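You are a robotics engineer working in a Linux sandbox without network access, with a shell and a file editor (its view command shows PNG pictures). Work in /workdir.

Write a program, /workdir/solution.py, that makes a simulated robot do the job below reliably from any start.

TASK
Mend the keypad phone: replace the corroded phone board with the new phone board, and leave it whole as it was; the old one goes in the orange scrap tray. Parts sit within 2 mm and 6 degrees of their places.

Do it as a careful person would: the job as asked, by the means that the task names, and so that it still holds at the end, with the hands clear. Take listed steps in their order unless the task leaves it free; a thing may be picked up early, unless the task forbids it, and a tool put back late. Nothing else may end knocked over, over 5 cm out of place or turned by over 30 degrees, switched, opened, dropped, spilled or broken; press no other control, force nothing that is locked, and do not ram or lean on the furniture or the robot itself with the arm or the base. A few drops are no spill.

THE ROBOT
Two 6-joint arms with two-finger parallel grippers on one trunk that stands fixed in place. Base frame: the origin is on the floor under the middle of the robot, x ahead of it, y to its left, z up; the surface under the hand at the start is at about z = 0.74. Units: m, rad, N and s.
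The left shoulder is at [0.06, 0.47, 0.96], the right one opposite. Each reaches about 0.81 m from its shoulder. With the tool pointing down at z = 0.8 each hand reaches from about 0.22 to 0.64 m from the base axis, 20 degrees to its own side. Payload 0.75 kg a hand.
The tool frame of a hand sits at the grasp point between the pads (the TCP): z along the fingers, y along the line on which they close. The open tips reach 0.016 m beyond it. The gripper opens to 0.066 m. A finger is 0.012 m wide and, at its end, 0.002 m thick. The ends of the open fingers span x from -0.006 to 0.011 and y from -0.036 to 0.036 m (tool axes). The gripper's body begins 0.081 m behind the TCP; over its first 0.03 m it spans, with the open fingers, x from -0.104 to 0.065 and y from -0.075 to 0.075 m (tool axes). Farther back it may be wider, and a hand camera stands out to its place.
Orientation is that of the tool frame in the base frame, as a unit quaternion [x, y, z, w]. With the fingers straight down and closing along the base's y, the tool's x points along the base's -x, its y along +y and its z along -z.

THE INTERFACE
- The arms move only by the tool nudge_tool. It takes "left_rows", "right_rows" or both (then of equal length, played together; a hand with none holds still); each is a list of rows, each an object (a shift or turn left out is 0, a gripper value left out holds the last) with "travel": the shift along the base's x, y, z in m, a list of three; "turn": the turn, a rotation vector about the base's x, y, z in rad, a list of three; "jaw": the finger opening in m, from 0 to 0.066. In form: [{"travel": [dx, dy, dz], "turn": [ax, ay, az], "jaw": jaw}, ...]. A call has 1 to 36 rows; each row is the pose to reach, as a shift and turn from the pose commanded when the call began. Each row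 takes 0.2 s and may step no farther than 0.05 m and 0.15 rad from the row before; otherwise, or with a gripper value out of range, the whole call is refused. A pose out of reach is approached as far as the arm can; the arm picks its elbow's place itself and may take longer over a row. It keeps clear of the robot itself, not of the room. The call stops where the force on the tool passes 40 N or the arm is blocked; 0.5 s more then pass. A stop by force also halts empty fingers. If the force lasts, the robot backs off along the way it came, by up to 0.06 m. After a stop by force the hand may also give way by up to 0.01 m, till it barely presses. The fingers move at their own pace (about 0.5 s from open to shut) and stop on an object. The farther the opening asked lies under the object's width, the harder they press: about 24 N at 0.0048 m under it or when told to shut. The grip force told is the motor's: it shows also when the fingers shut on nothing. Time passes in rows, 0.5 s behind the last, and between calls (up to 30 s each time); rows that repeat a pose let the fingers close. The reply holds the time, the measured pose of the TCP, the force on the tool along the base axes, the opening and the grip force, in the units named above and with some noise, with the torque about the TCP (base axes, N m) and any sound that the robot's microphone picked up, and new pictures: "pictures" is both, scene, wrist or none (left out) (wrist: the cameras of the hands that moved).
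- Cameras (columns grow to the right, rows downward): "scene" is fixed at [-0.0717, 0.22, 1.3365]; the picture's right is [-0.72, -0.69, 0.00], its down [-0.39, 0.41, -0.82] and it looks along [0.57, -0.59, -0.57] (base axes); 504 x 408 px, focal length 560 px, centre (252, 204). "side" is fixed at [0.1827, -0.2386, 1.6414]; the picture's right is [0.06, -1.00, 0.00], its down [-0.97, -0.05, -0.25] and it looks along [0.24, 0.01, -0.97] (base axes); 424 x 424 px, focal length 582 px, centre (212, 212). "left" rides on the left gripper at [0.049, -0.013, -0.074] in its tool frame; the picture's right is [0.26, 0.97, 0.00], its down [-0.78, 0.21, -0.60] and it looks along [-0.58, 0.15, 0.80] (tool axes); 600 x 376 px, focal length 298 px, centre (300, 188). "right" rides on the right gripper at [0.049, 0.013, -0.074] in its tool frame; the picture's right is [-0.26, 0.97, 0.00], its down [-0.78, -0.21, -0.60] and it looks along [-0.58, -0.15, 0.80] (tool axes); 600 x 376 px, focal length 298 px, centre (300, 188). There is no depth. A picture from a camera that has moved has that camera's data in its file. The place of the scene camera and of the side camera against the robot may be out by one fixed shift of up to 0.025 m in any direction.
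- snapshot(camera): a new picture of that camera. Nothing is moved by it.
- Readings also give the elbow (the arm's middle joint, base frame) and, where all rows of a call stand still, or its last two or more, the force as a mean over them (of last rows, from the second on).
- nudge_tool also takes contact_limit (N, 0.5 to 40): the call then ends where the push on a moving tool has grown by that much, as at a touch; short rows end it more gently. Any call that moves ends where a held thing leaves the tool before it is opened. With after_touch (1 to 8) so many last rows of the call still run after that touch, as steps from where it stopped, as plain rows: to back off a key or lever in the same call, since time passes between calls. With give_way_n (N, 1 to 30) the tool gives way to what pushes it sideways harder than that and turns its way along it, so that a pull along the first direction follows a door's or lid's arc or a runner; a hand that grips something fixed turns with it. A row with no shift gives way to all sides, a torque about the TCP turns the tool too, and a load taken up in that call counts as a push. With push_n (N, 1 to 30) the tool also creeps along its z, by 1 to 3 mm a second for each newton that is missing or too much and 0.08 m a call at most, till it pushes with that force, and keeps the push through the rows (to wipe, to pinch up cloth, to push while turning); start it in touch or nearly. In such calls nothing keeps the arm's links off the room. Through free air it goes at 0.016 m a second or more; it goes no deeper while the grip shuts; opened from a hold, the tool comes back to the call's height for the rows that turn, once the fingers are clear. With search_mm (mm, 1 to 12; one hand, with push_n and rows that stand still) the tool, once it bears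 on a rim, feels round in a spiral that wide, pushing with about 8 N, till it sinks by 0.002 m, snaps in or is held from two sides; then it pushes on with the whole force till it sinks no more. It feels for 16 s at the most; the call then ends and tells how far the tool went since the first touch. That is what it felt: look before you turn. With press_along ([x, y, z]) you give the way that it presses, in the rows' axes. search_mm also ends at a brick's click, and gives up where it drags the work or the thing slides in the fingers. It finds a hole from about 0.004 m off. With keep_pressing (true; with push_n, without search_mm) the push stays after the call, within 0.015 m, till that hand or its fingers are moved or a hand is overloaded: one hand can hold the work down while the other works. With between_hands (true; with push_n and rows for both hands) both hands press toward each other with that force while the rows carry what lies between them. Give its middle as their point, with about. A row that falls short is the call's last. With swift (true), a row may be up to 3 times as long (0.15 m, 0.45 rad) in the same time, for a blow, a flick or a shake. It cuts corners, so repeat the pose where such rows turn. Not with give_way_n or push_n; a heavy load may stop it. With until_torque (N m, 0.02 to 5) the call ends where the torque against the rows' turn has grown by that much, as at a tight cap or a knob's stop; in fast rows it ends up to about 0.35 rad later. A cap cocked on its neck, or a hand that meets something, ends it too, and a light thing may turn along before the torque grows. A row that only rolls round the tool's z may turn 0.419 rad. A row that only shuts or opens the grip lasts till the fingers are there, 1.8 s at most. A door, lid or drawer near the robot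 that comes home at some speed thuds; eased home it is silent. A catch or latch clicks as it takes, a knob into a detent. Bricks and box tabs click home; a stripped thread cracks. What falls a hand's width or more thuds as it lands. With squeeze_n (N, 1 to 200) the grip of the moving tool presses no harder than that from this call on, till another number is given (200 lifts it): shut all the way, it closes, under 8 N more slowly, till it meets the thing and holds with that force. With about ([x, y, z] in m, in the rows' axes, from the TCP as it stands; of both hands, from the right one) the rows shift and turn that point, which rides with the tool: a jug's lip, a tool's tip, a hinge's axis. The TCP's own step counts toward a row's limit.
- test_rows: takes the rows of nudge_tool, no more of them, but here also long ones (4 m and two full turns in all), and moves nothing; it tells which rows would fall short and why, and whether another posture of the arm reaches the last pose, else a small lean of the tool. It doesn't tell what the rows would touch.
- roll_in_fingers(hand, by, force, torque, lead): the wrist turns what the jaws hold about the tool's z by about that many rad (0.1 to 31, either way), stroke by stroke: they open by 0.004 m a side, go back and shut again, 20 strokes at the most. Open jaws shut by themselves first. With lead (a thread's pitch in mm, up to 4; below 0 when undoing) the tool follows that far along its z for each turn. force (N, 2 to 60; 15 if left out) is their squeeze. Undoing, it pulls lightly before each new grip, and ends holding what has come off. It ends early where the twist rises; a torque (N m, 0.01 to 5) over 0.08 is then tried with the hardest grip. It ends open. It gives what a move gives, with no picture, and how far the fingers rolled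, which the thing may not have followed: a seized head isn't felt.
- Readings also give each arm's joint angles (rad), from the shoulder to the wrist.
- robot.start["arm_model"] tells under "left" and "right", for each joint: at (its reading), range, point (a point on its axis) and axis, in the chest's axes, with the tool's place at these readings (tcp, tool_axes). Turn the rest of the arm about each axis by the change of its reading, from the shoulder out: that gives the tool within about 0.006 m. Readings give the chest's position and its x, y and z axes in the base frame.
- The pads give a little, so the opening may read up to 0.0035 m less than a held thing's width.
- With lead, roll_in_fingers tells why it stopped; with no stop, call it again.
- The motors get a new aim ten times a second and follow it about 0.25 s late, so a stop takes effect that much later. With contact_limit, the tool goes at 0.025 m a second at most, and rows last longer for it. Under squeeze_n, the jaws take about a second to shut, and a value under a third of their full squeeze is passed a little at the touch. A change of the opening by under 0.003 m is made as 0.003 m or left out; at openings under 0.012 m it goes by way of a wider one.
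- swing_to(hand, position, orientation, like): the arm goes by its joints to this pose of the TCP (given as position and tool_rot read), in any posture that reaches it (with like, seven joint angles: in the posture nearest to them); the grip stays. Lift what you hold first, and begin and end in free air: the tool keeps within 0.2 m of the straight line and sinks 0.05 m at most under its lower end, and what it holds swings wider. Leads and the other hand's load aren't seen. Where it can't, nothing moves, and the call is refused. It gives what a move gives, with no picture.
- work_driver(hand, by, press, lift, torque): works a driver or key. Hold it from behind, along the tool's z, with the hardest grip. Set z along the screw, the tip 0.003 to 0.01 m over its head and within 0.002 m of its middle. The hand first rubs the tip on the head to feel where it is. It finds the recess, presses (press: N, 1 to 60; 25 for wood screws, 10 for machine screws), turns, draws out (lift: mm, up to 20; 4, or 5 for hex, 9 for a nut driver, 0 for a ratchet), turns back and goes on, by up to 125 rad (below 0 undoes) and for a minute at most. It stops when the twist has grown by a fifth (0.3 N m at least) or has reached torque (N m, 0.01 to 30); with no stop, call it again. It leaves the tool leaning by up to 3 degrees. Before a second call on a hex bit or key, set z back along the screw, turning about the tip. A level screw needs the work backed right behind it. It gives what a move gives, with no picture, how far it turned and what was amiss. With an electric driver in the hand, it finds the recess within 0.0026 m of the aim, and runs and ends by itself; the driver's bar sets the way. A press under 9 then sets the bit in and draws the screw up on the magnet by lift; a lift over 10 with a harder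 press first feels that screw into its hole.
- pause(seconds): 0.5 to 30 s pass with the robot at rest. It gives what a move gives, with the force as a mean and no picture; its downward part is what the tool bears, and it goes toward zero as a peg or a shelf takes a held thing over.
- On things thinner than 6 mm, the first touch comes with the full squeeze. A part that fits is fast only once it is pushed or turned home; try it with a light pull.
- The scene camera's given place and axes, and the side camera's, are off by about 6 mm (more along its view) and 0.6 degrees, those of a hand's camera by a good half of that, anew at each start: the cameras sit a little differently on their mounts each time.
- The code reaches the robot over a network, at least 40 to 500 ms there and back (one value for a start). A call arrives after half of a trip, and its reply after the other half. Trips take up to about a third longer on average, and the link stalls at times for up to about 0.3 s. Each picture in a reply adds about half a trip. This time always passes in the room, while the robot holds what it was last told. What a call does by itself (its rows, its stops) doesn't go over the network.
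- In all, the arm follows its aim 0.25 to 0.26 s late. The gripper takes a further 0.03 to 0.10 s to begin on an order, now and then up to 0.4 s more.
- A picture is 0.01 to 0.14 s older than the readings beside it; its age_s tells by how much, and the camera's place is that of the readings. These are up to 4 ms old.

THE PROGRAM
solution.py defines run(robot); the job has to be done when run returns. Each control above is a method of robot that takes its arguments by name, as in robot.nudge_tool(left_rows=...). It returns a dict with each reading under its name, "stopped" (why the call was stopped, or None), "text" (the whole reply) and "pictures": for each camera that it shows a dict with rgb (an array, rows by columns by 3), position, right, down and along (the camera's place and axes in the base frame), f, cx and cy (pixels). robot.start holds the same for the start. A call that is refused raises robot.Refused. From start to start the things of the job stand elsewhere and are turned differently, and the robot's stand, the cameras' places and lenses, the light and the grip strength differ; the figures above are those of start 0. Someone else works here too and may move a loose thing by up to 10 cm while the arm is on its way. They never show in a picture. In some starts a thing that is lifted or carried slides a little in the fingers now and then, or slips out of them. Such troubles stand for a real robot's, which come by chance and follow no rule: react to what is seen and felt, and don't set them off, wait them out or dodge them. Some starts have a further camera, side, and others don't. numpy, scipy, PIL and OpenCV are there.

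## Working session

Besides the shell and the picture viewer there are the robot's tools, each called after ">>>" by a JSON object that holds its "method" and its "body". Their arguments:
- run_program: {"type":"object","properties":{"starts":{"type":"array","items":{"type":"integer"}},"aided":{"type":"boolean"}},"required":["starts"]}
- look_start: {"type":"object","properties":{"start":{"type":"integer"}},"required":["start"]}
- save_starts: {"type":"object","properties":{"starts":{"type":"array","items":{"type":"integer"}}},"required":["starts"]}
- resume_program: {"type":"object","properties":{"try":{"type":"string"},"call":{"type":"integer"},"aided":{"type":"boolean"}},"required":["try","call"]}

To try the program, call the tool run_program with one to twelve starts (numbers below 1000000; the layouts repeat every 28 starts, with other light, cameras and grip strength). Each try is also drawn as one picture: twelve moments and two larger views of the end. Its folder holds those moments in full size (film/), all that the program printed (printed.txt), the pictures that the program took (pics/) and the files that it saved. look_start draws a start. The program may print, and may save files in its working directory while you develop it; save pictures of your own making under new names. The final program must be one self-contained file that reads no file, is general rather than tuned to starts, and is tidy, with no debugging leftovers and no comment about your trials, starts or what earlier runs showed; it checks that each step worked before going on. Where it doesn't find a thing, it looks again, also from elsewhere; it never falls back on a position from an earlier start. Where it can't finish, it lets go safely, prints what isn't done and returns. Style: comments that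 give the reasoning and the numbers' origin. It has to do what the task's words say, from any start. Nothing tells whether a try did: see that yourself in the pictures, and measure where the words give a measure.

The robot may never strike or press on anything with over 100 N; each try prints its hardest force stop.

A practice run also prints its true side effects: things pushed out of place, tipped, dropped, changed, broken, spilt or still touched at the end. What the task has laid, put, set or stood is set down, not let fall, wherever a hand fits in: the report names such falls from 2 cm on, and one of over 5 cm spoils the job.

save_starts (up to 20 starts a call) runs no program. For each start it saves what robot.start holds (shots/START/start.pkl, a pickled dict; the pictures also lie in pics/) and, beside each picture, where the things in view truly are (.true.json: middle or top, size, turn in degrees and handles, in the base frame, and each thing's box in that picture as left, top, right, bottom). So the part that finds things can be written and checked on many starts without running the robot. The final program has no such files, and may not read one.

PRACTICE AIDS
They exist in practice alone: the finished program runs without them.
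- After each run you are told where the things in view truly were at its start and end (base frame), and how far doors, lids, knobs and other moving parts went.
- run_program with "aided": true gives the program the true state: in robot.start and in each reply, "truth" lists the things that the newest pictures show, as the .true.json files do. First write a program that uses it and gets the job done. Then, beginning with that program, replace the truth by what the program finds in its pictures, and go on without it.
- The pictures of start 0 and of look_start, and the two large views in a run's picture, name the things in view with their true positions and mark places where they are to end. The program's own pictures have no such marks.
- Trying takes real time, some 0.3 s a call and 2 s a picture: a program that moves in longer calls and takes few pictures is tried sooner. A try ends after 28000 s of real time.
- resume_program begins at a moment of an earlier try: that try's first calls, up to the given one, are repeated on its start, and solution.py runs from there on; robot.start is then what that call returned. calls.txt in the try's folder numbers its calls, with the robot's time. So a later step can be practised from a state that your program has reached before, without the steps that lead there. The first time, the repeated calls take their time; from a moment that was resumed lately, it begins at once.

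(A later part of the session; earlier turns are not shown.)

```bash
cd /workdir && cat src/models.py
```

```text
# ---------------------------------------------------------------- the things
# All measures are in mm and come from fitting each model to a dozen wrist
# pictures from different sides. The parts are drawn where they sit in the
# phone: x from the middle of the back shell toward the earpiece, z from the table.

# The wrist camera in the hand frame; its true place is measured at each start.
HAND_CAM = pose((-0.04516, 0.01296, 0.0906), (2.0492, 1.5777, 0.5222))
# The corners of the underside of the gripper's body, from the robot's description.
BODY = np.array([(x, y, 97) for x in (-62, 108) for y in (-75, 75)]) * MM


def finger_edges(opening):
    """The end and the two slanting outlines of each finger, in the hand frame."""
    edges = []
    for side in (1, -1):
        y = side * opening / MM / 2
        far, up_far = np.array([4.75, y, 0]), np.array([3.43, side * 0.91, 10])
        near, up_near = np.array([-5.07, y + side * 2.07, 0]), np.array([-2.1, side * 4.1, 10])
        edges += [slanted((-3.75, y, 0), (3.75, y, 0), (0, -side, -1), DARK, 10),
                  slanted(far + 0.1 * up_far, far + 2 * up_far, (1, 0, -0.3), DARK, 20),
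                  slanted(near + 0.1 * up_near, near + 2 * up_near, (-1, 0, -0.3), DARK, 20)]
    return np.vstack(edges)


def finger_corners(opening, side):
    """Points whose hull covers one finger in the wrist picture."""
    y = opening / MM / 2
    corners = [(-4.75, y, 0), (4.75, y, 0), (-5.07, y + 2.1, 0), (4.75, y + 2.1, 0),
               (-16.6, y + 24.6, 55), (23.6, y + 5, 55), (-16.6, y + 3, 55),
               (23.6, y + 60, 55), (-16.6, y + 60, 62)]
    return np.array(corners) * (MM, side * MM, MM)


def finger_points(opening):
    """Points all around the lowest 36 mm of both fingers, whose backs slope by 0.41."""
    return np.array([(x * (6 + 0.3 * z), side * (opening / MM / 2 + back * (2.1 + 0.41 * z)), z) for z in range(0, 37, 3)
                     for x in (-1, 0, 1) for back in (0, 1) for side in (1, -1)]) * MM


COVER_WINDOWS = [(7.41, 40.7, 16.25), (-51.32, -10.32, 18.43)]  # from x, to x, half width


def cover_edges():
    edges = [box(-59.46, 59.46, -25.82, 25.82, 45.75, RED, ONLY_FAR, corner=9)]
    for x0, x1, y in COVER_WINDOWS:
        edges.append(box(x0, x1, -y, y, 46.6, RED, ONLY_FAR, corner=1.5, hole=True))
    return np.vstack(edges)


def keypad_edges():
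    """Call keys, ring key, key block, mat, the twelve keys and the two pin holes."""
    top = 46.6
    edges = [box(4.2, 6.25, 7.85, 13.85, top, GREEN, step=0.8, corner=0.5),
             box(4.2, 6.25, -13.85, -7.85, top, RED, step=0.8, corner=0.5),
             box(3.07, 13.1, -4.68, 4.68, top, LIGHT, corner=2.7, step=1),
             box(-23.1, 15.4, -17.25, 17.25, 46.1, DARK, 5.1, corner=3),
             box(-25.8, 25.8, -21.46, 21.46, 41.0, EITHER, ONLY_FAR, corner=4, step=2.5)]
    for x in -1.37 - 5.72 * np.arange(4):
        for y in (-10.64, 0, 10.64):
            edges.append(box(x - 2.43, x + 2.43, y - 4.71, y + 4.71, top, LIGHT, corner=1.5, step=3))
    edges += [ring(22.5, y, 1.86, 41.0, EITHER) for y in (-18, 18)]
    return moved(np.vstack(edges), at_mm(-27))


def screen_edges():
    """White frame, black glass, and the orange strip that tells which end is which."""
    edges = [box(-21, 21, -19, 19, 44.4, LIGHT, ONLY_FAR, corner=1.5),
             box(-15.8, 19.33, -17.3, 17.3, 44.4, DARK, corner=1),
             box(-20.76, -16.6, -11.85, 11.85, 44.4, ORANGE, step=1, sides="NRL")]
    return moved(np.vstack(edges), at_mm(21.8))


def earpiece_edges():
    """Only the dark grille counts: the frame mirrors what is around it."""
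    return moved(box(-2.26, 2.26, -5.8, 5.8, 44.6, BLACK, corner=0.38, step=0.6), at_mm(49.9))


def board_edges(clean):
    """Outline, pin holes, the guides of the screen and, if clean, the key contacts."""
    top, metal = 39.0, tuple(-c for c in PURPLE)
    outline = box(-54.15, 55.8, -21.5, 21.5, top, PURPLE, 2, corner=5, step=2, sides="NRL")
    edges = [line((55.8, y), (55.8, y + 9), top, PURPLE, 2) for y in (-17, 8)]
    for x in (4.8, 40.2):
        outline = outline[abs(outline[:, 0] / MM - x) > 4.5]
        edges += [line((x - 2.5 * side, 19.45 * side), (x + 2.5 * side, 19.45 * side), top, metal)
                  for side in (1, -1)]
    edges += [box(x, x + 2.2, -10.9, 10.9, 41, metal, 2, sides="NF") for x in (-1.65, 43.35)]
    edges += [ring(-4.5, y, 1.83, top, PURPLE, count=8, hole=True) for y in (-18, 18)]
    if clean:
        contacts = [(-49.05 + 7.65 * k, y) for k in range(4) for y in (-12.4, 0, 12.4)]
        contacts += [(x, y) for x in (-18.75, -12.3) for y in (-14.45, 14.45)] + [(-15.55, 0)]
        edges += [ring(x, y, 3.02, top, GOLD, count=8) for x, y in contacts]
    return np.vstack([outline, *edges])


def shell_edges():
    """The back shell with its three gold contacts, and the holder's jaws and plate."""
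    edges = [box(-59, 59, -25.57, 25.57, 33.04, DARK, ONLY_FAR, corner=10, step=2, sides="RL"),
             box(-69.83, -60, -14.9, 14.9, 31.68, DARK, ONLY_FAR, corner=1, sides="NRL"),
             box(60, 69.83, -14.9, 14.9, 31.68, DARK, ONLY_FAR, corner=1, sides="FRL"),
             box(-83.25, 83.25, -47.29, 47.29, 11.74, EITHER, ONLY_FAR, corner=8, step=2, sides="RL")]
    for y in (-43, 33):
        edges.append(box(-83.25, 83.25, y, y + 10, 11.74, EITHER, ONLY_FAR, 0, 1, sides="NF"))
    for y in (2.96, 7.44, 11.92):
        edges.append(box(-16.03, -11.89, y - 1.05, y + 1.05, 37.38, (0.5, 0.5, 0), 0, 0.5, 1))
    for quadrant in range(4):
        angle = (np.linspace(15, 75, 4) + 90 * quadrant) * DEG
        out = np.c_[np.cos(angle), np.sin(angle)]
        edges.append(edge_rows(np.sign(out) * (51.35, 17.83) + 7.73 * out, out, 32.87, DARK, ONLY_FAR))
    return np.vstack(edges)


def rest_edges(colour, half):
    """A strip of 30 wide with two rails whose tops are lighter than their sides."""
    edges = [box(1.15 - half, half - 1.15, -14.62, 14.62, 6.5, colour, 6.5, corner=4, step=step, sides=sides)
             for sides, step in (("RL", 5), ("NF", 1))]
    for y in (-11.84, 7.11):
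        edges.append(box(3 - half, half - 3, y, y + 4.73, 12, LIGHT, corner=1, step=5, sides="RL"))
    return np.vstack(edges)


def tray_edges():
    return box(-75, 75, -37.5, 37.5, 21.5, ORANGE, 18.2, corner=9, step=1.5)


def block(x0, x1, y, z0, z1):
    return np.array([(x, side * y, z) for x in (x0, x1) for side in (1, -1) for z in (z0, z1)]) * MM


def outside(corners, points):
    """How far the nearest of some points lies outside a block; below 0 if it is inside."""
    return np.maximum(corners.min(0) - points, points - corners.max(0)).max(-1).min()


def patch(x0, x1, y, z):
    """A grid of points on a level face, for sampling its colour."""
    return np.array([(x, w, z) for x in np.linspace(x0, x1, 20) for w in np.linspace(-y, y, 10)]) * MM


def colourless(rgb):
    """The green and the blue rest have the grey one's shape, but over twice this chroma."""
    return np.median(np.ptp(rgb, axis=1) / rgb.max(1).clip(1)) < 0.25


def orange(rgb):
    """Even with a board in it, over a third of the tray's floor shows."""
    return np.mean((rgb[:, 2] < 0.6 * rgb[:, 0]) & (rgb[:, 1] > 1.15 * rgb[:, 2])) > 0.25


def corroded(rgb):
    """Corrosion is pale green and brown; a sound board is purple, with more blue than green."""
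    return np.mean(rgb[:, 1] > rgb[:, 2] + 3) > 0.15


def framed(rgb):
    """Half of the points lie on the earpiece's frame, which is 2 to 6 times as light as its grille."""
    dark, light = np.percentile(rgb.mean(1), (25, 62))
    return light > 1.75 * dark and colourless(rgb[rgb.mean(1) >= light])


def plain(rgb):
    """The backs of the parts are of one light grey."""
    low, high = np.percentile(rgb.mean(1), (10, 90))
    return colourless(rgb) and low > max(0.65 * high, 60)


class Thing:
    """Something to be seen. Its own frame lies at origin in the frame it is drawn in.

    tint: points and a test of their colours, for things that share their shape.
    """

    def __init__(self, name, edges, extent, origin=(0, 0, 0), tint=None):
        self.name = name
        self.seat = at_mm(*origin)
        self.edges = moved(edges, inv(self.seat))
        self.corners = carry(inv(self.seat), block(*extent))
        self.solids = [self.corners]
        self.bottom, self.top = self.corners[:, 2].min(), self.corners[:, 2].max()
        self.small = bool(np.ptp(self.corners, axis=0).max() < 20 * MM)
        self.tint = tint and (carry(inv(self.seat), tint[0]), tint[1])
        self.pose = None
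        self.least_share = 0.66  # right fits agree in 0.8 to 1 of their points, wrong ones in under 0.6
        self.bloom = 0.001
        self.load = {}  # the parts that lie on it, lowest first, and where


BY_BARS = (26.45, 0, 2.5, 90, 47)


class Part(Thing):
    """A part of the phone. Its own frame lies at grip, where the finger ends take it.

    holds: the usual grip, then others for where a fall has left no room for it. Each is
    a shift along x, y and z (mm), the jaws' turn (degrees) and the width that they meet (mm).
    squeeze: how hard the jaws hold (N).
    guides: how far above its seat the part meets its pins, tabs or rim (mm).
    proud: how high its highest corner may read over its seat (mm). Seated parts
    read up to 1 mm, the cover 1.9; caught on a guide they read 0.6 more at least.
    slack: how much lower the finger ends may reach before they land on something (mm).
    facing: the hand's turn against the part. With half a turn, the 0.104 m of
    the gripper's body point to the robot, clear of the leaflet behind the work.
    """

    def __init__(self, name, edges, extent, grip, holds, squeeze, guides=0, proud=0, slack=0, facing=0, tint=None):
        super().__init__(name, edges, extent, grip, tint)
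        self.guides, self.proud, self.slack = np.array([guides, proud, slack]) * MM
        self.holds, self.squeeze, self.facing = holds, squeeze, facing
        self.windows = []
        self.tumbled = []  # the same part as it looks when it lies on another face
        self.forget_holds()

    def use_hold(self, number, facing=None):
        self.hold_number, self.chosen_facing = number, facing
        *shift, turn, width = self.holds[number]
        self.hold, self.width = at_mm(*shift, turn * DEG), width * MM
        self.by_bars = self.holds[number] is BY_BARS
        self.opening = self.width + (6 if number else 9) * MM

    def forget_holds(self):
        """The part lies anew, so no hold has failed yet."""
        self.failed_holds = []
        self.use_hold(0)


def blank(name, length, width, height):
    """A part that lies with a blank face up. Each side of the face gets 20 points, so all four have to show."""
    x, y = length / 2 - 0.2, width / 2 - 0.2
    edges = [box(-x, x, -y, y, height, EITHER, corner=0.2 * min(x, y), step=(2 * half - 0.4 * min(x, y)) / 20, sides=sides)
             for half, sides in ((y, "NF"), (x, "RL"))]
    holds = [(0, 0, 0, 0, width)] + [(0, side * (width / 2 - 8), 0, 90, length) for side in (0, 1, -1)]
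    part = Part(name, np.vstack(edges), (-length / 2, length / 2, width / 2, 0, height), (0, 0, 2.8), holds, 10,
                tint=(patch(-0.7 * x, 0.7 * x, 0.7 * y, height), plain))
    part.least_share = 0.9 if part.small else 0.8
    part.bloom = 0.5  # its bevel of 0.4 mm shows as part of the face or not, as the light falls
    return part


def make_parts():
    """The old board, the new board, the screen, the earpiece, the keypad and the cover."""
    # A board can also be taken by the two bars that guide the screen, and the cover by the bridge between its windows.
    boards = [Part(name, board_edges(clean), (-54.3, 55.7, 21.5, 36, 41), grip=(-4.5, 0, 36.5),
                   holds=[(0, 0, 0, 0, 43), BY_BARS, (-38, 0, 0, 0, 43), (48, 0, 0, 0, 43)],
                   squeeze=24, guides=4.5, proud=1.7, slack=2,
                   facing=math.pi, tint=(patch(6, 38, 14, 39), lambda rgb, clean=clean: corroded(rgb) != clean))
              for name, clean in (("old board", False), ("new board", True))]
    screen = Part("screen", screen_edges(), (0.8, 42.8, 19, 39, 44.4), grip=(21.8, 0, 40.6),
                  holds=[(0, 0, 0, 0, 38)] + [(0, y, 0, 90, 42) for y in (0, 11, -11)],
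                  squeeze=15, guides=1.5, proud=1.2, slack=2.1, facing=math.pi, tint=(patch(2, 4.3, 10, 44.4), orange))
    screen.least_share = 0.6  # the lamp's glare on the glass hides up to a quarter of the points
    screen.tumbled = [blank("overturned screen", 42, 38, 5.4)]
    frame = box(46.9, 52.9, -6.6, 6.6, 44.6, LIGHT, corner=0, step=0.19)[:, PLACE]
    earpiece = Part("earpiece", earpiece_edges(), (45.9, 53.9, 8, 39, 44.6), grip=(50.7, 0, 41.8),
                    holds=[(0, 0, 0, 0, 16)] + [(-0.8, y, 0, 90, 8) for y in (0, 6, -6)], squeeze=10, guides=2, proud=1.2, slack=1.6,
                    facing=math.pi, tint=(np.r_[frame, patch(48.5, 51.3, 5, 44.6)], framed))
    earpiece.least_share = 0.88  # three sides of the grille make 0.875 of its points, and many dark stripes have those
    earpiece.bloom = 0.5  # its frame shines more or less, and eats into the grille
    earpiece.tumbled = [blank("overturned earpiece", 8, 16, 5.6), blank("tipped earpiece", 5, 16, 8),
                        blank("standing earpiece", 5, 8, 16)]
    keypad = Part("keypad", keypad_edges(), (-52.8, -1.2, 21.5, 39, 46.6), grip=(-29, 0, 42.9),
                  holds=[(0, 0, 0, 0, 34.8)] + [(-1.85, y, 0, 90, 38.5) for y in (0, 9, -9)],
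                  squeeze=15, guides=3, proud=1.4, slack=1.6)
    keypad.tumbled = [blank("overturned keypad", 51.6, 43, 7.6)]
    cover = Part("front cover", cover_edges(), (-59.5, 59.5, 25.9, 34.2, 46.6), grip=(0, 0, 39.5),
                 holds=[(0, 0, 0, 0, 51.8), (-1.45, 0, 4, 90, 17.7), (-38, 0, 0, 0, 51.8), (38, 0, 0, 0, 51.8)],
                 squeeze=24, guides=3, proud=2.3, slack=4)
    cover.windows = [carry(inv(cover.seat), block(*window, 44.6, 46.6)) for window in COVER_WINDOWS]
    return *boards, screen, earpiece, keypad, cover
```

```bash
cd /workdir && sed -n 1,420p src/job.py
```

```text
# ---------------------------------------------------------------- the job
# Heights over the table for crossing it. The phone, the tallest thing, stands
# 46.6 mm high, and the arm strays up to 4 mm from a path.
CARRY, EMPTY, SEEK, SURVEY = 54 * MM, 70 * MM, 130 * MM, 190 * MM
LOOSE, ROUGH, FINE = spread(3, 6, 8, 3), spread(3, 3, 1.5, 2), spread(2, 1, 0.3, 2)
# From these places of the hand the wrist camera sees the whole of the bench.
OUTLOOKS = ((0.37, -0.15), (0.37, -0.33), (0.37, -0.1), (0.37, -0.42), (0.41, -0.24), (0.33, -0.2), (0.41, -0.02))
# From these shifts of the hand (mm) it sees what lies within 0.12 m.
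AROUND = ((0, 0), (-40, 70), (-40, -70), (-100, 0), (60, 0), (-100, 90), (-100, -90), (50, 90), (50, -90))
# A fallen part may lie on the table, on a rest or the holder's plate, or on the board in the phone.
LEVELS = (0, 12 * MM, 39 * MM)


def upright(a):
    """The level pose with the same origin and yaw."""
    return pose(a[:3, 3], (0, 0, yaw_of(a)))


class Job(Eyes):
    def __init__(self, robot):
        super().__init__(robot)
        self.old, self.new, self.screen, self.earpiece, self.keypad, self.cover = make_parts()
        self.on_board = (self.screen, self.earpiece, self.keypad)
        self.phone = Thing("phone", shell_edges(), (-84, 84, 48, 0, 37))
        self.phone.solids = [block(-83.3, 83.3, 47.3, 0, 11.7), block(-59.5, 59.5, 25.6, 0, 35),  # plate, shell
                             block(-69.8, 69.8, 14.9, 0, 32), block(-88, 0, 4.5, 0, 25)]  # jaws, screw
        self.phone.load = {part: part.seat for part in (self.old, *self.on_board, self.cover)}
        self.green = Thing("green rest", rest_edges(GREEN, 100), (-100, 100, 15, 0, 12))
        self.grey = Thing("grey rest", rest_edges(DARK, 100), (-100, 100, 15, 0, 12), tint=(patch(-95, 95, 11, 10), colourless))
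        self.blue = Thing("blue rest", rest_edges(BLUE, 62), (-62, 62, 15, 0, 12))
        self.tray = Thing("scrap tray", tray_edges(), (-75, 75, 37.5, 0, 22), tint=(patch(-68, 68, 33, 4), orange))
        self.table = TABLE
        self.leaflet = math.inf
        self.removed, self.fitted = [], []
        self.inspected, self.snapped = None, False
        self.swapped = 0  # how often the boards have changed their order
        self.overview = None  # the hand's reading and its picture from before the earpiece was last taken

    # ---- getting about

    def room(self, hand):
        """How far the gripper's body and its load stay from the leaflet, which leans back by 23 degrees."""
        points = carry(hand, BODY)
        if self.held:
            points = np.r_[points, carry(hand @ self.hand_part, self.held.corners)]
        return np.min(self.leaflet + 0.42 * (points[:, 2] - self.table) - points[:, 0])

    def lowest(self, hand):
        """The height of the lowest corner of the held part, with the hand at this pose."""
        return carry(hand @ self.hand_part, self.held.corners)[:, 2].min()

    def travel(self, goal, height=EMPTY, jaw=None):
        """Go up, then across to over the goal, so that nothing is swept aside."""
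        arm = self.arm
        goal = arm.within_reach(raised(goal, self.table + height - goal[2, 3]))
        if self.held:
            goal = raised(goal, self.table + CARRY - self.lowest(goal))
        goal = arm.within_reach(shifted(goal, (min(self.room(goal), 0), 0, 0)))
        roll = arm.solve(goal)[ROLL]
        rise = goal[2, 3] - arm.hand()[2, 3]
        if self.held:
            rise = max(rise, self.table + CARRY - self.lowest(arm.hand()))
        if rise > 3 * MM:
            arm.move(arm.within_reach(raised(arm.hand(), rise)), pace=0.01)
        if abs(roll - arm.aim[ROLL]) > 1.5:
            # The gripper's body sweeps a circle of 0.13 m, so roll well short of the leaflet.
            arm.move(shifted(arm.hand(), (min(self.leaflet - 0.14 - arm.hand()[0, 3], 0), 0, 0.01)))
            arm.roll_to(np.clip(roll, -2.9, 2.9))
        if rise < -20 * MM:
            arm.move(arm.within_reach(raised(goal, 20 * MM)))
        arm.move(goal, jaw=jaw)

    def clear_left_arm(self):
        shift = np.array([0.28, 0.22, 1.0]) - self.robot.start["left_position"]
        rows = [{"travel": (shift * k / 10).tolist()} for k in range(1, 11)]
        self.robot.nudge_tool(left_rows=rows, pictures="none")

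    def look_from(self, x, y):
        self.arm.move(self.arm.within_reach(pose((x, y, TABLE + SURVEY))), jaw=OPEN)
        self.look()

    def scan_for(self, thing, height=0.0):
        """Search the newest picture, from high over the table, for a thing that lies along x."""
        thing.pose = pose((0.46, self.arm.hand()[1, 3], self.table + height))
        return self.measure(thing, spread(3, 6, 2, 2), 0.16, 25 * DEG)

    def calibrate(self):
        """Measure the camera's place on the hand, and the hand's true attitude.

        If the hand is turned about z against its reading, the phone seems to
        shift across the way that the hand goes between two pictures.
        """
        mounts, last = [], None
        for place in OUTLOOKS:
            self.look_from(*place)
            mounts.append(self.measure_mount())
            self.hand_cam = inv(max(mounts, key=lambda fit: fit.hits).pose)
            if not self.scan_for(self.phone):
                continue
            self.level_by_phone()
            now = np.array([complex(*a[:2, 3]) for a in (self.arm.hand(), self.phone.pose)])
            if last is not None:
                went, seemed = now - last
                ratio = went / (went - seemed)
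                if abs(went) > 0.08 and abs(abs(ratio) - 1) < 0.04:
                    self.arm.correct((0, 0, np.angle(ratio)))
                    return
            last = now
        raise Mishap("the phone is not found")

    def survey(self):
        missing = {self.phone: 0, self.new: 12 * MM - self.new.bottom, self.grey: 0, self.green: 0, self.tray: 0}
        for place in (None, *OUTLOOKS[2:]):
            if place:
                self.look_from(*place)
            for thing, height in list(missing.items()):
                if self.scan_for(thing, height):
                    thing.pose = upright(thing.pose)
                    del missing[thing]
            if not missing:
                # The leaflet's foot stands 0.102 to 0.125 m behind the middle of the phone.
                self.leaflet = self.phone.pose[0, 3] + 0.102
                self.blue.pose = self.new.pose @ at_mm(4.5, 0, self.new.bottom / MM - 12)
                return
        raise Mishap("not found: " + ", ".join(thing.name for thing in missing))

    def level_by_phone(self):
        self.level_by(self.phone)
        self.table = self.phone.pose[2, 3]

    def spot(self, thing, doubt, span, turn):
        """Measure a thing. What lies on it may have been moved; in the phone it mostly has not."""
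        if thing is self.phone and thing.load and self.measure(thing, doubt, span, turn):
            return True
        return self.measure(thing, doubt, span, turn, without=thing.load)

    def follow(self, form, doubt, span, turn):
        """Measure a thing again. Fallen on the holder, the earpiece may lie in deep shade; there the phone leads to it."""
        phone = self.phone
        place = inv(phone.pose) @ form.pose
        if form.small and self.stray and outside(phone.corners, place[:3, 3]) < 10 * MM and self.spot(phone, doubt, span, turn):
            form.pose = phone.pose @ place
            self.measure(form, FINE)
            return True
        return self.spot(form, doubt, span, turn)

    def visit(self, thing, stand):
        """Bring the hand to the place that stand gives in a thing's frame, and measure the thing.

        Gives the thing or, if it has tumbled, the form in which it lies.
        """
        form = self.seek(thing) if thing is self.stray else thing
        if not isinstance(thing, Part):
            thing.pose = raised(thing.pose, self.table - thing.pose[2, 3])
        for _ in range(5):
            expected = form.pose
            self.travel(upright(expected) @ stand(form))
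            self.look()
            if not self.follow(form, LOOSE if thing is self.stray else ROUGH, 15 * MM, 8 * DEG):
                form = self.seek(thing)
            elif np.linalg.norm(gap(expected, form.pose)[:2]) < 15 * MM:
                return form
        raise Mishap(f"the {thing.name} is not seen from near by")

    def seek(self, thing):
        """Find a thing that was moved or has fallen; gives the form in which it lies."""
        if not isinstance(thing, Part):
            return self.seek_around(thing, [([thing], 30 * DEG, AROUND)])
        self.stray = thing
        rounds = [([thing], 30 * DEG, AROUND[:3]), ([thing, *thing.tumbled * (not thing.small)], math.pi, AROUND)]
        form = thing.small and self.seek_by_change(thing) or self.seek_around(thing, rounds)
        self.choose_hold(form)
        return form

    def seek_around(self, thing, rounds):
        """Each round names the forms to look for, how far they may be turned, and from where to look."""
        last, begin = upright(thing.pose), upright(self.arm.hand())
        for forms, turn, shifts in rounds:
            for shift in shifts:
                try:
                    self.travel(begin @ at_mm(*shift), SEEK, jaw=None if self.held else OPEN)
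                except TooFar:
                    continue
                self.look()
                for form in forms:
                    for level in LEVELS if isinstance(form, Part) else (0,):
                        form.pose = raised(last, self.table + level - form.bottom - last[2, 3])
                        if not self.spot(form, LOOSE if isinstance(form, Part) else spread(3, 6, 2, 3), 0.12, turn):
                            continue
                        # Keys and rails have dark stripes like the earpiece's grille; the bare table has none.
                        if not form.small or self.land(form) < 3 * MM:
                            return form
        thing.pose = last
        raise Mishap(f"the {thing.name} is not found")

    def overlook(self):
        """Take a picture of the bench around the phone, each time from the same place."""
        arm = self.arm
        self.travel(upright(self.phone.pose) @ at_mm(40, -20, yaw=math.pi), SURVEY, jaw=OPEN)
        if self.overview:
            arm.settle(shifted(arm.hand(), gap(arm.read(), self.overview[0])), xy=1.5 * MM, tries=5)
        self.look()
        return arm.read(), self.view

    def seek_by_change(self, part):
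        """Tumbled, the earpiece looks like a dozen other small blocks; but it is where the bench has changed."""
        view, camera = self.overlook()[1], self.camera()
        # Its faces mirror the lamp or the gripper, so each place is viewed from two sides.
        for sight, aside in itertools.product(view.changes_since(self.overview[1]), (10, -30)):
            sight = camera[:3, :3] @ sight / np.linalg.norm(sight)
            places = [pose(camera[:3, 3] + sight * (self.table + level + 3 * MM - camera[2, 3]) / sight[2])
                      for level in LEVELS]
            self.travel(places[1] @ at_mm(aside, yaw=math.pi), EMPTY + 10 * MM)
            self.look()
            for forms in ([part], part.tumbled):
                fits = [(fit.strength, form, self.camera() @ fit.pose) for form in forms for place in places
                        if (fit := self.match(form, form.edges, place, LOOSE, 25 * MM, math.pi / 2))]
                # Between the two postures the readings' errors change by up to 8 mm.
                fits = [entry for entry in fits
                        if np.linalg.norm(np.cross(entry[2][:3, 3] - camera[:3, 3], sight)) < 12 * MM]
                if fits:
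                    _, form, form.pose = max(fits, key=lambda entry: entry[0])
                    self.land(form)
                    return form
        self.travel(upright(part.pose) @ at_mm(yaw=math.pi), SEEK)
        return None

    def land(self, form):
        """A small part lies on the first thing that the line of sight meets behind it; gives that thing's height."""
        self.spot(self.phone, ROUGH, 10 * MM, 3 * DEG)
        eye, top = self.camera()[:3, 3], carry(form.pose, (0, 0, form.top))
        sight = (top - eye) / (top[2] - eye[2])
        levels = np.arange(48, 0, -0.5) * MM
        level = next((z for z in levels if self.clearance(eye + sight * (self.table + z - eye[2]), self.stray) < 0), 0)
        form.pose = shifted(form.pose, sight * (self.table + level + form.top - form.bottom - top[2]))
        return level

    # ---- taking and setting down

    def clearance(self, points, without):
        """How far some points stay from the things on the bench."""
        places = {self.earpiece: self.earpiece.pose, self.new: self.new.pose}
        for host in (self.phone, self.green, self.grey, self.blue, self.tray):
            places |= {host: host.pose} | {part: host.pose @ spot for part, spot in host.load.items()}
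        return min(outside(corners, carry(inv(place), points))
                   for thing, place in places.items() if thing is not without for corners in thing.solids)

    def choose_hold(self, form):
        """Take the first hold and facing that leave the fingers room, and the camera a view of a small part.

        Each failure of a hold counts as 2 mm less room, and each step down the list of facings as 0.15 mm.
        """
        # Its height against the things around it is known to 6 mm; but it has to lie on one of them.
        (x0, _, _), (x1, y, _) = form.corners.min(0) / MM + 2.5, form.corners.max(0) / MM - 2.5
        underside = carry(form.pose, patch(x0, x1, y, form.bottom / MM))
        lift = 0 if form.small else max(self.table - underside[:, 2].min(), -6 * MM)
        while not form.small and lift < 6 * MM and self.clearance(underside + (0, 0, lift), self.stray) < 0:
            lift += 1 * MM
        options = []
        for number in range(len(form.holds)):
            form.use_hold(number)
            for rank, facing in enumerate(self.facings(form)):
                points = carry(facing, finger_points(form.opening))
                if form.small:
                    points = np.r_[points, np.linspace((0, 0, form.top), (facing @ self.hand_cam)[:3, 3], 30)]
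                room = self.clearance(carry(raised(form.pose, lift + 2 * MM), points), self.stray)
                merit = min(room / MM, 2.5) - 2 * form.failed_holds.count(number) - 0.15 * rank
                options.append((merit, number, facing))
        _, number, facing = max(options, key=lambda option: option[0], default=(0, 0, None))
        form.use_hold(number, facing)

    def facings(self, part):
        """The hand's poses in a part's frame for gripping it, the best first.

        That is square to the part and the usual way round, if the hand then leans by 25
        degrees at most. Else it may pitch, which keeps the pads flat and lowers their corners.
        """
        facings = [part.hold @ at_mm(z=6 * math.sin(abs(pitch)), yaw=yaw) @ pose(turn=(0, pitch, 0))
                   for pitch in np.radians([0, 10, -10, 20, -20, 30, -30, 45, -45])
                   for yaw in (part.facing, part.facing + math.pi)]
        for facing in sorted(facings, key=lambda facing: -min((part.pose @ facing)[2, 2], math.cos(25 * DEG))):
            goal = part.pose @ facing
            clear = self.room(goal) > 0 and carry(goal, BODY)[:, 2].min() > self.table + 48 * MM
            if clear and self.arm.solve(raised(goal, 20 * MM)) is not None:
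                yield facing

    def facing(self, part):
        if part.chosen_facing is not None:
            return part.chosen_facing
        for facing in self.facings(part):
            return facing
        raise Mishap(f"the {part.name} lies where the hand cannot take it")

    def locate(self, part):
        """Bring the empty hand over a part, wherever it is now, and see that it lies face up."""
        phone = self.phone
        if part.small and part is not self.stray:
            self.overview = self.overlook()
        if part in phone.load:
            part.pose = phone.pose @ phone.load[part]
            self.visit(phone, lambda _: phone.load[part] @ self.facing(part))
            self.level_by_phone()
            part.pose = phone.pose @ phone.load[part]
            if self.measure(part, FINE, 3 * MM, 5 * DEG):
                return
            del phone.load[part]
        for _ in range(5):
            form = self.visit(part, lambda form: upright(self.facing(form)))
            if form is part:
                return
            x, y = carry(inv(phone.pose), form.pose[:3, 3])[:2] / MM
            if not (-170 < x < -135 and -80 < y < -20 and abs(form.pose[:3, 0] @ phone.pose[:3, 0]) < 0.2):
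                self.pick(form, self.facing(form))
                self.lay_open(form)
            part.pose = form.pose
            part.pose = self.turn_over(form)
        raise Mishap(f"the {part.name} cannot be turned face up")

    def sight(self, part, span=0.0, doubt=FINE):
        """Look at a part under the fingers; in the phone, the phone gives its height."""
        self.look()
        if part in self.phone.load:
            spot = inv(self.phone.pose) @ part.pose
            self.measure(self.phone, FINE)
            part.pose = self.phone.pose @ spot
        if not self.follow(part, doubt, span, 5 * DEG):
            raise Mishap(f"the {part.name} is not seen under the fingers")

    def feel_under(self, part):
        """A small part has its height felt: the open fingers sink past it, to what it lies on."""
        arm = self.arm
        arm.settle(shifted(arm.hand(), np.r_[-arm.arc()[:2] * (part.bottom - 4 * MM), 0]), xy=1 * MM, tries=3)
        arm.sink(3 * MM)
        self.lower(2.2, 18 * MM)
        floor = carry(arm.hand(), block(-6, 6, arm.width() / MM / 2, 0, 0))[:, 2].min()
        if self.stray:
            floor -= 2.3 * MM  # a finger may have met a rim, so the grip goes as low as it can
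        arm.move(raised(arm.hand(), 5 * MM), pace=0.003)
        part.pose = raised(part.pose, floor - part.bottom - part.pose[2, 3])
        self.sight(part, 6 * MM)

    def close_on(self, part, facing):
        """A board off its rest leaves the fingers no height to spare, so there they stop short and then land."""
        arm = self.arm
        lands = part in (self.old, self.new) and (part is self.stray or bool(part.pose[2, 3] < self.table + 6 * MM))
        facing = facing @ at_mm(z=1.4 * lands)
        for _ in range(5):
            arm.settle(part.pose @ facing, xy=0.6 * MM, z=0.35 * MM)
            arm.relax()
            self.sight(part)
            if np.all(abs(gap(arm.hand(), part.pose @ facing)[:3]) < (1.2 * MM, 0.7 * MM, 0.5 * MM)):
                break
        for move in (arm.sink, arm.deepen, arm.deepen, arm.deepen) * lands:
            if arm.bearing() < 2.2 and gap(part.pose @ facing, arm.hand())[2] > -1.4 * MM:
                move(1.2 * MM)
        # The bars are only 2 mm high, and a hard grip squeezes them out.
        arm.jaws(0, squeeze_n=7 if part.by_bars else part.squeeze)
        if not self.grips(part):
            raise Blocked(f"the fingers did not close on the {part.name}")
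        self.held, self.hand_part = part, inv(arm.hand()) @ part.pose

    def grip(self, part, facing):
        """Come down on a part that the hand is over, and close the fingers on it."""
        arm, hover = self.arm, part.top + 4 * MM
        turned = (inv(arm.hand()) @ part.pose @ facing)[1, 1] < 0.5
        if turned:
            self.travel(part.pose @ facing)
        if self.stray or turned:
            # Leaning rolls the forearm, which changes the readings' errors by up to 20 mm.
            arm.move(part.pose @ facing @ pose((0, 0, hover + 30 * MM)), jaw=part.opening, contact_limit=GUARD)
            self.sight(part, 24 * MM, LOOSE)
        arm.move(part.pose @ facing @ pose((0, 0, hover + 2 * MM)), jaw=part.opening, pace=0.01, contact_limit=GUARD)
        self.sight(part, 3 * MM, LOOSE if self.stray else FINE)
        arm.settle(part.pose @ facing @ pose((0, 0, hover)), xy=1 * MM)
        if part.small and part not in self.phone.load:
            self.feel_under(part)
        arm.move(part.pose @ facing @ at_mm(z=1.5 + 1.5 * part.by_bars), pace=0.003)
        self.close_on(part, facing)

    def pick(self, part, facing, squarely=False):
        """Grip a part and lift it off its guides. If the fingers find no room, the next try is with another hold."""
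        arm = self.arm
        try:
            self.grip(part, facing)
        except Blocked:
            if part not in self.phone.load:
                part.failed_holds.append(part.hold_number)
                self.stray = self.stray or part
            raise
        for _ in range(3 * squarely):
            # Met by one finger first, a part rocks on its rails; let go, it lies flat again.
            lying = part.pose
            self.look()
            if abs(turn_of(inv(lying) @ part.pose)[0]) < 1.3 * DEG:
                break
            part.pose, self.held = lying, None
            arm.jaws(part.width + 6 * MM)
            self.sight(part, 3 * MM)
            self.close_on(part, facing)
        self.draw_out(part)
        start = arm.hand()
        for height in (4 * MM, 8 * MM):
            arm.move(raised(start, height), pace=0.002)
        for host in (self.phone, self.green, self.grey):
            host.load.pop(part, None)

    def draw_out(self, part):
        """The shell stands free over the holder's plate, so a fallen part may lie partly under it."""
        x, y, z = carry(inv(self.phone.pose) @ part.pose, part.corners).T / MM
        if z.max() < 26 and x.min() < 70 and x.max() > -70 and abs(y).min() < 30:
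            way = self.phone.pose[:3, 1] * np.sign(y.mean()) * (32 - abs(y).min()) * MM
            self.arm.move(raised(shifted(self.arm.hand(), way), 2 * MM), pace=0.004)

    def lower(self, force, most):
        """Sink on until something bears the hand; in free air the arm shows up to 1.6 N."""
        for _ in range(round(most / (1.5 * MM))):
            if self.arm.bearing() > force:
                return
```

```bash
cd /workdir && sed -n 421,820p src/job.py
```

```text
            self.arm.deepen(1.5 * MM)
        raise Mishap("the hand meets nothing where it should")

    def let_go(self):
        """Open and rise. Opened by 7 mm in the tray, the fingers' sloping backs would wedge in it."""
        part, self.held = self.held, None
        part.pose = self.arm.hand() @ self.hand_part
        self.arm.relax()
        self.arm.jaws(part.width + 3.5 * MM if part is self.old else part.opening)
        part.forget_holds()
        self.arm.move(raised(self.arm.hand(), part.top + 8 * MM), pace=0.003)

    def bringing(self, place):
        """The hand's pose that brings its load to a place, leaning by 8 degrees at most."""
        goal = place @ inv(self.hand_part)
        lean = np.cross(goal[:3, 2], (0, 0, 1))
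        goal = shifted(goal, np.r_[0, 0, 0, lean * (1 - 8 * DEG / max(np.linalg.norm(lean), 8 * DEG))])
        return shifted(goal, (min(self.room(goal), 0), 0, 0))

    def set_down(self, place):
        """Carry the held part to a place, and lower it by feel."""
        arm = self.arm
        goal = arm.within_reach(raised(self.bringing(place), 10 * MM))
        goal = raised(goal, place[2, 3] + self.held.bottom - self.lowest(goal))
        self.travel(goal)
        arm.move(shifted(goal, arm.arc() * 9 * MM), pace=0.01, contact_limit=GUARD)
        arm.settle(shifted(goal, arm.arc() * 4 * MM), xy=1 * MM, turn=1 * DEG, along=arm.arc())
        arm.sink(3 * MM)
        self.lower(2.2, 30 * MM)
        self.let_go()

    def bare_place(self, part):
        """A place on the table near the phone, with room for the fingers around it."""
        places = [upright(self.phone.pose) @ at_mm(x, y, -part.bottom / MM)
                  for x in (-110, -135, -160) for y in (-40, -65, 40, 65, -90, 90)]
        return max(places, key=lambda place: min(self.clearance(place[:3, 3], part), 24 * MM))

    def open_place(self, part):
        """A place on the bare strip along the table's front, whose edge is 0.2 m from the phone's middle."""
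        return upright(self.phone.pose) @ at_mm(-150, -65, -part.bottom / MM, yaw=-90 * DEG)

    def lay_open(self, form):
        """Set the held part down there, the way round that keeps the hand's camera on the left."""
        self.set_down(self.open_place(form) @ at_mm(yaw=math.pi * (self.hand_part[0, 0] < -0.5)))

    def turn_over(self, form):
        """Tip a part that lies in the open place to the left; gives about where it then lies.

        It is gripped with the hand pitched one way and set on its edge with the hand
        pitched the other; the gripper's body then just clears the things on the bench.
        Those 76 degrees tip the earpiece. A flat part is led on over its edge, turning in a light grip.
        """
        arm, place = self.arm, self.open_place(form)
        form.use_hold(0)
        turn = at_mm(yaw=0 if (inv(place) @ form.pose)[0, 0] > 0 else math.pi)
        end = max(carry(inv(turn), form.corners)[:, 0].max() / MM - 8, 0)
        facing = turn @ at_mm(end, 0, form.bottom / MM + 5.2) @ pose(turn=(0, 32 * DEG, 0))
        self.travel(form.pose @ turn @ at_mm(end), 50 * MM)
        self.grip(form, facing)
        goal = place @ at_mm(end) @ pose(turn=(0, -44 * DEG, 0))
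        goal = raised(goal, self.table - self.lowest(goal))
        stands = goal[2, 3] - self.table
        arm.move(raised(arm.hand(), stands + 15 * MM), pace=0.01)
        for height in (20 * MM, 8 * MM):
            arm.move(raised(goal, height), pace=0.005)
        arm.sink(2 * MM)
        self.lower(2.2, 25 * MM)
        if not form.small:
            # Pads that slide down the part's sides no longer hinder its turning.
            arm.send([arm.aim], touching=True, squeeze_n=2)
            arm.move(shifted(arm.hand(), -stands * (place[:3, 0] + (0, 0, 0.45))), pace=0.003)
        self.let_go()
        arm.move(raised(arm.hand(), 20 * MM))
        arm.move(raised(upright(arm.hand()), 20 * MM))
        return place @ at_mm(-end)

    def in_tray(self, part):
        """The tray's floor measures about 140 x 68 inside its walls of 18."""
        if not self.spot(self.tray, ROUGH, 15 * MM, 8 * DEG):
            return False
        return np.all(abs(carry(inv(self.tray.pose) @ part.pose, part.corners)) < (76 * MM, 38 * MM, 24 * MM))

    def lay_aside(self, part):
        """Set the held part down on its rest or on the bare table; the old board goes in the tray."""
        host, x = {self.cover: (self.green, -10), self.keypad: (self.grey, -50), self.screen: (self.grey, 25),
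                   self.old: (self.tray, 0)}.get(part, (None, 0))
        if part is self.old:
            # The board hides what is under it, so the tray is viewed from aside. Its floor is 4 mm high.
            self.visit(host, lambda _: at_mm(25, -55, yaw=part.facing))
            centre = upright(host.pose) @ at_mm(yaw=math.pi * (self.hand_part[0, 0] > 0.5))
            self.set_down(centre @ at_mm(-4.5, 0, 4 - part.bottom / MM))
            self.travel(self.arm.hand())
        elif host:
            spot = at_mm(x, 0, (host.top - part.bottom) / MM)
            self.visit(host, lambda _: spot @ at_mm(yaw=-yaw_of(self.hand_part)))
            self.set_down(upright(host.pose) @ spot)
        else:
            self.set_down(self.bare_place(part) if part.small else self.open_place(part))
        self.look()
        if not self.measure(part, ROUGH, 8 * MM, 5 * DEG) or (part is self.old and not self.in_tray(part)):
            raise Mishap(f"the {part.name} is not where it was set down")
        if host:
            host.load[part] = inv(upright(host.pose)) @ part.pose
        self.stray = None

    def remove(self, part):
        """Take a part out of the phone and lay it aside."""
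        if not self.held:
            fallen = part is self.old and part not in self.phone.load
            self.stray = part if fallen else self.stray
            self.locate(part)
            if fallen and self.in_tray(part):
                self.stray = None
                return
            if fallen and self.new not in self.fitted and not self.swapped and part.pose[2, 3] < self.table + 9 * MM:
                raise Mishap("the old board may be caught under the new one")
            self.pick(part, self.facing(part))
            self.look()
        self.lay_aside(part)

    # ---- fitting

    def home(self, part):
        """Where a part belongs in the phone. The board, which has play, guides two of them."""
        if part in (self.screen, self.earpiece):
            return self.phone.load[self.new] @ inv(self.new.seat) @ part.seat
        return part.seat

    def seated(self, part):
        """Whether a part is down in its guides; seen from one end of the phone, it reads up to 1.4 mm aside."""
        off = inv(self.phone.pose @ self.home(part)) @ part.pose
        proud = np.max(carry(off, part.corners)[:, 2] - part.corners[:, 2])
        if self.held is self.new:
            proud -= 1.5 * MM  # a finger may land on the shell's rim when the board is already on its pins
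        return proud < part.proud and np.all(abs(off[:2, 3]) < (1.3 if self.held else 2) * MM)

    def inspect(self, facing):
        """With the hand empty, measure the shell and each part in it from one end.

        A part that does not lie in its seat no longer counts as fitted.
        """
        phone = self.phone
        self.visit(phone, lambda _: at_mm(yaw=facing) @ at_mm(-40))
        self.measure(phone, spread(1, 1, 1, 1), without=phone.load)
        self.level_by_phone()
        astray = []
        for part in [self.cover] if self.cover in phone.load else list(phone.load):
            part.pose = phone.pose @ (self.home(part) if part in self.fitted else phone.load[part])
            eye = (inv(phone.pose) @ self.camera())[:3, 3]
            above = [carry(spot, other.corners) for other, spot in phone.load.items() if part is self.new is not other]
            edges = moved(uncovered(moved(part.edges, self.home(part)), eye, above), inv(self.home(part)))
            fit = self.match(part, edges, part.pose, spread(2, 0.3, 0.3, 2) if above else spread(2, 1, 2, 2), 3 * MM, 3 * DEG)
            if fit:
                part.pose = self.camera() @ fit.pose
                phone.load[part] = inv(phone.pose) @ part.pose
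            if part in self.fitted and not above and not (fit and self.seated(part)):
                self.fitted.remove(part)
                astray.append(part.name)
        if astray:
            raise Mishap("not in its seat: " + ", ".join(astray))
        self.inspected = facing

    def study_pins(self):
        """Measure the empty shell from where the board will be held.

        The board hides nearly all of it, so the readings have to lead it in;
        in the same posture they repeat to 0.3 mm.
        """
        self.arm.move(raised(self.phone.pose @ self.new.seat @ at_mm(yaw=self.new.facing), 11 * MM), pace=0.01)
        self.look()
        if not self.measure(self.phone, spread(1, 1, 0.2, 0.5)):
            raise Mishap("the empty shell is not seen")

    def see_seat(self, part):
        phone = self.phone
        self.look()
        if part is self.new:
            fit = self.match(phone, self.edges_of(phone), phone.pose, spread(0.4, 0.4, 0.1, 0.2))
            seen = fit is not None
        else:
            seen = self.measure(phone, FINE, without=(phone,) if part in (self.screen, self.earpiece) else ())
        if not seen:
            raise Mishap(f"the seat of the {part.name} is not seen")

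    def line_up(self, part, bias):
        """Hold the part 2 mm over its guides, on the arc that leads into them; gives its height."""
        arm = self.arm
        for _ in range(5):
            self.see_seat(part)
            arc = arm.arc()
            entry = self.phone.pose @ self.home(part) @ at_mm(*bias, part.guides / MM)
            off = gap(entry, part.pose)
            if np.all(abs(np.r_[off[:2] - arc[:2] * off[2], off[2:]]) < (0.5 * MM, 0.5 * MM, 3.5 * MM, *[1 * DEG] * 3)):
                break
            goal = shifted(entry, arc * 2 * MM) @ inv(self.hand_part)
            arm.settle(goal, xy=1.5 * MM, turn=0.45 * DEG, along=arc, tries=4)
            arm.settle(goal, xy=0.3 * MM, z=1 * MM, turn=0.9 * DEG, along=arc)
        return gap(entry, arm.hand() @ self.hand_part)[2]

    def check_grip(self, part):
        """A part that has slid or turned in the fingers has to be taken anew."""
        part_hand = inv(self.hand_part)
        ends = carry(part_hand, block(-4.75, 4.75, part.width / MM / 2, 0, 0))
        turn = np.linalg.norm(turn_of(at_mm(yaw=part.facing) @ part_hand))
        if ends[:, 2].min() < -part.slack or turn > 6 * DEG or abs(part_hand[0, 3]) > 5 * MM:
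            raise Mishap(f"the {part.name} has shifted in the fingers")

    def goes_in(self, part, bias):
        """Lower the part on its seat. If it stops on a guide, slide it toward the middle."""
        arm = self.arm
        arm.sink(self.line_up(part, bias) + 1.5 * MM)
        for attempt in range(4):
            self.lower(3.5, 18 * MM)
            self.see_seat(part)
            if self.seated(part):
                return True
            # Friction under the part takes up to 2 mm of the aim.
            miss = gap(part.pose, self.phone.pose @ self.home(part) @ at_mm(*bias))[:2]
            if attempt < 3:
                arm.slide(miss * (1 + (0.5 + 0.7 * attempt) * MM / np.linalg.norm(miss)))
        return False

    def insert(self, part):
        arm, phone = self.arm, self.phone
        self.check_grip(part)
        if part is self.new:
            self.travel(phone.pose @ part.seat @ inv(self.hand_part))
        else:
            self.visit(phone, lambda _: self.home(part) @ inv(self.hand_part))
        self.check_grip(part)
        arm.move(raised(phone.pose @ self.home(part) @ inv(self.hand_part), part.guides + 5 * MM), pace=0.004)
        # The keypad's edge passes close by a bar of the board that has no lead-in.
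        # So the board is pushed to the far end of its play, and the keypad is aimed short.
        aim = (-0.4 * (part is self.keypad), 0)
        for bias in ((0, 0), (0, 0), (-0.8, 0), (0.8, 0), (0, 0.8), (0, -0.8)):
            if self.goes_in(part, np.add(aim, bias)):
                break
            clear = (phone.pose @ self.home(part))[2, 3] + part.bottom + part.guides + 4 * MM
            arm.move(raised(arm.hand(), max(clear - self.lowest(arm.hand()), 4 * MM)), pace=0.002)
            self.check_grip(part)
        else:
            raise Mishap(f"the {part.name} does not go into its seat")
        if part is self.new:
            arm.slide(phone.pose[:3, 0] * 2.5 * MM)
        self.let_go()
        phone.load[part] = inv(phone.pose) @ part.pose

    def fit(self, part):
        """Bring a part to its seat in the phone, and see that it lies there."""
        if self.inspected != part.facing:
            self.inspect(part.facing)
        if part is self.new and part not in self.phone.load:
            self.study_pins()
        self.locate(part)
        self.pick(part, self.facing(part), squarely=True)
        self.look()
        self.insert(part)
        self.fitted.append(part)
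        self.stray = None
        self.inspect(part.facing)

    def snap_home(self, cover):
        """Press with the shut fingers on the bridge between the cover's windows, clear of the keys.

        Such tabs take 6 to 24 N, and between the fingers the cover slides from 19 N on.
        """
        arm = self.arm
        if self.inspected is None:
            self.inspect(cover.facing)
        bridge = at_mm(-2, 0, cover.top / MM)
        arm.move(raised(cover.pose @ bridge, 14 * MM), jaw=12 * MM, pace=0.01)
        self.sight(cover, 3 * MM)
        arm.jaws(3 * MM)
        arm.settle(shifted(cover.pose @ bridge, arm.arc() * 3 * MM), xy=0.8 * MM, along=arm.arc())
        arm.sink(4 * MM)
        self.lower(3.5, 15 * MM)
        arm.sounds.clear()
        for _ in range(24):
            arm.press(1.5 * MM)
            if arm.sounds or arm.bearing() > 24:
                break
        self.snapped = bool(arm.sounds)
        arm.move(raised(arm.hand(), 15 * MM), pace=0.003)
        if not self.snapped:
            # It comes off again, so that what lies under it is seen. The earpiece's
            # height does not show in a picture, so that is put in anew.
            self.removed.remove(cover)
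            self.fitted = [part for part in self.fitted if part not in (cover, self.earpiece)]
            raise Mishap("the front cover does not snap home")

    # ---- the steps, and what to do when one fails

    def next_step(self):
        """The parts come out from the top down, and go back in from the bottom up."""
        if self.swapped % 2 and self.new not in self.fitted:
            return self.fit, self.new
        for part in (self.cover, self.keypad, self.earpiece, self.screen, self.old):
            if part not in self.removed:
                return self.remove, part
        for part in (self.new, *self.on_board, self.cover):
            if part not in self.fitted:
                return self.fit, part
        return None if self.snapped else (self.snap_home, self.cover)

    def recover(self, action, part):
        """Get ready to try again. A part on its way in goes back to its rest for a new grip."""
        arm = self.arm
        self.inspected = None
        arm.relax()
        if self.held and not self.grips(self.held):
            print(f"the {part.name} has slipped out of the fingers")
            part.pose, self.stray, self.held = arm.hand() @ self.hand_part, part, None
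            part.forget_holds()
        elif not self.held and part in (self.old, self.new) and self.old not in (*self.removed, *self.phone.load):
            # One board may lie on the other, so they take turns at going first.
            self.swapped += 1
            self.stray = None
        if self.held in part.tumbled:
            self.lay_open(self.held)
            part.pose = arm.hand()
        if not self.held:
            if action != self.snap_home:
                arm.jaws(max(arm.width(), min(arm.width(), part.width) + 3.5 * MM))
            self.travel(upright(arm.hand()))
        if action == self.fit and part in (self.held, self.stray):
            self.remove(part)

    def bring(self, action, part):
        failures = 0
        while True:
            try:
                if failures:
                    self.recover(action, part)
                    if self.next_step() != (action, part):
                        return
                action(part)
                if action == self.remove:
                    self.removed.append(part)
                return
            except Mishap as mishap:
                print(mishap)
                failures += 1
                if failures == 8:
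                    raise

    def prepare(self):
        self.clear_left_arm()
        self.calibrate()
        self.survey()

    def work(self):
        """Eleven steps do the job; the others are for parts that have to be put in again."""
        self.prepare()
        for _ in range(24):
            step = self.next_step()
            if step is None:
                return
            self.bring(*step)

    def withdraw(self):
        """Set down what the hand still holds, and go up, clear of the work."""
        arm = self.arm
        arm.relax()
        if self.held and self.grips(self.held):
            try:
                self.lay_aside(self.held)
            except Mishap:
                if self.held:
                    self.lower(2.2, 0.15)
                    self.let_go()
        self.held = None
        self.travel(arm.hand(), SEEK)

    def undone(self):
        parts = (self.new, *self.on_board, self.cover)
        notes = [f"the {part.name} is not in the phone" for part in parts
                 if part not in self.fitted and (part in self.removed or part is self.new)]
        if self.old not in self.removed:
            notes.append("the old board is not in the scrap tray")
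        if self.cover in self.fitted and not self.snapped:
            notes.append("the front cover is not snapped home")
        return notes


def run(robot):
    job = Job(robot)
    for action in (job.work, job.withdraw):
        try:
            action()
        except (Mishap, robot.Refused) as trouble:
            print("Stopped:", trouble)
    notes = job.undone()
    print("Not done: " + "; ".join(notes) if notes else "The phone is mended and the old board is in the tray.")
```

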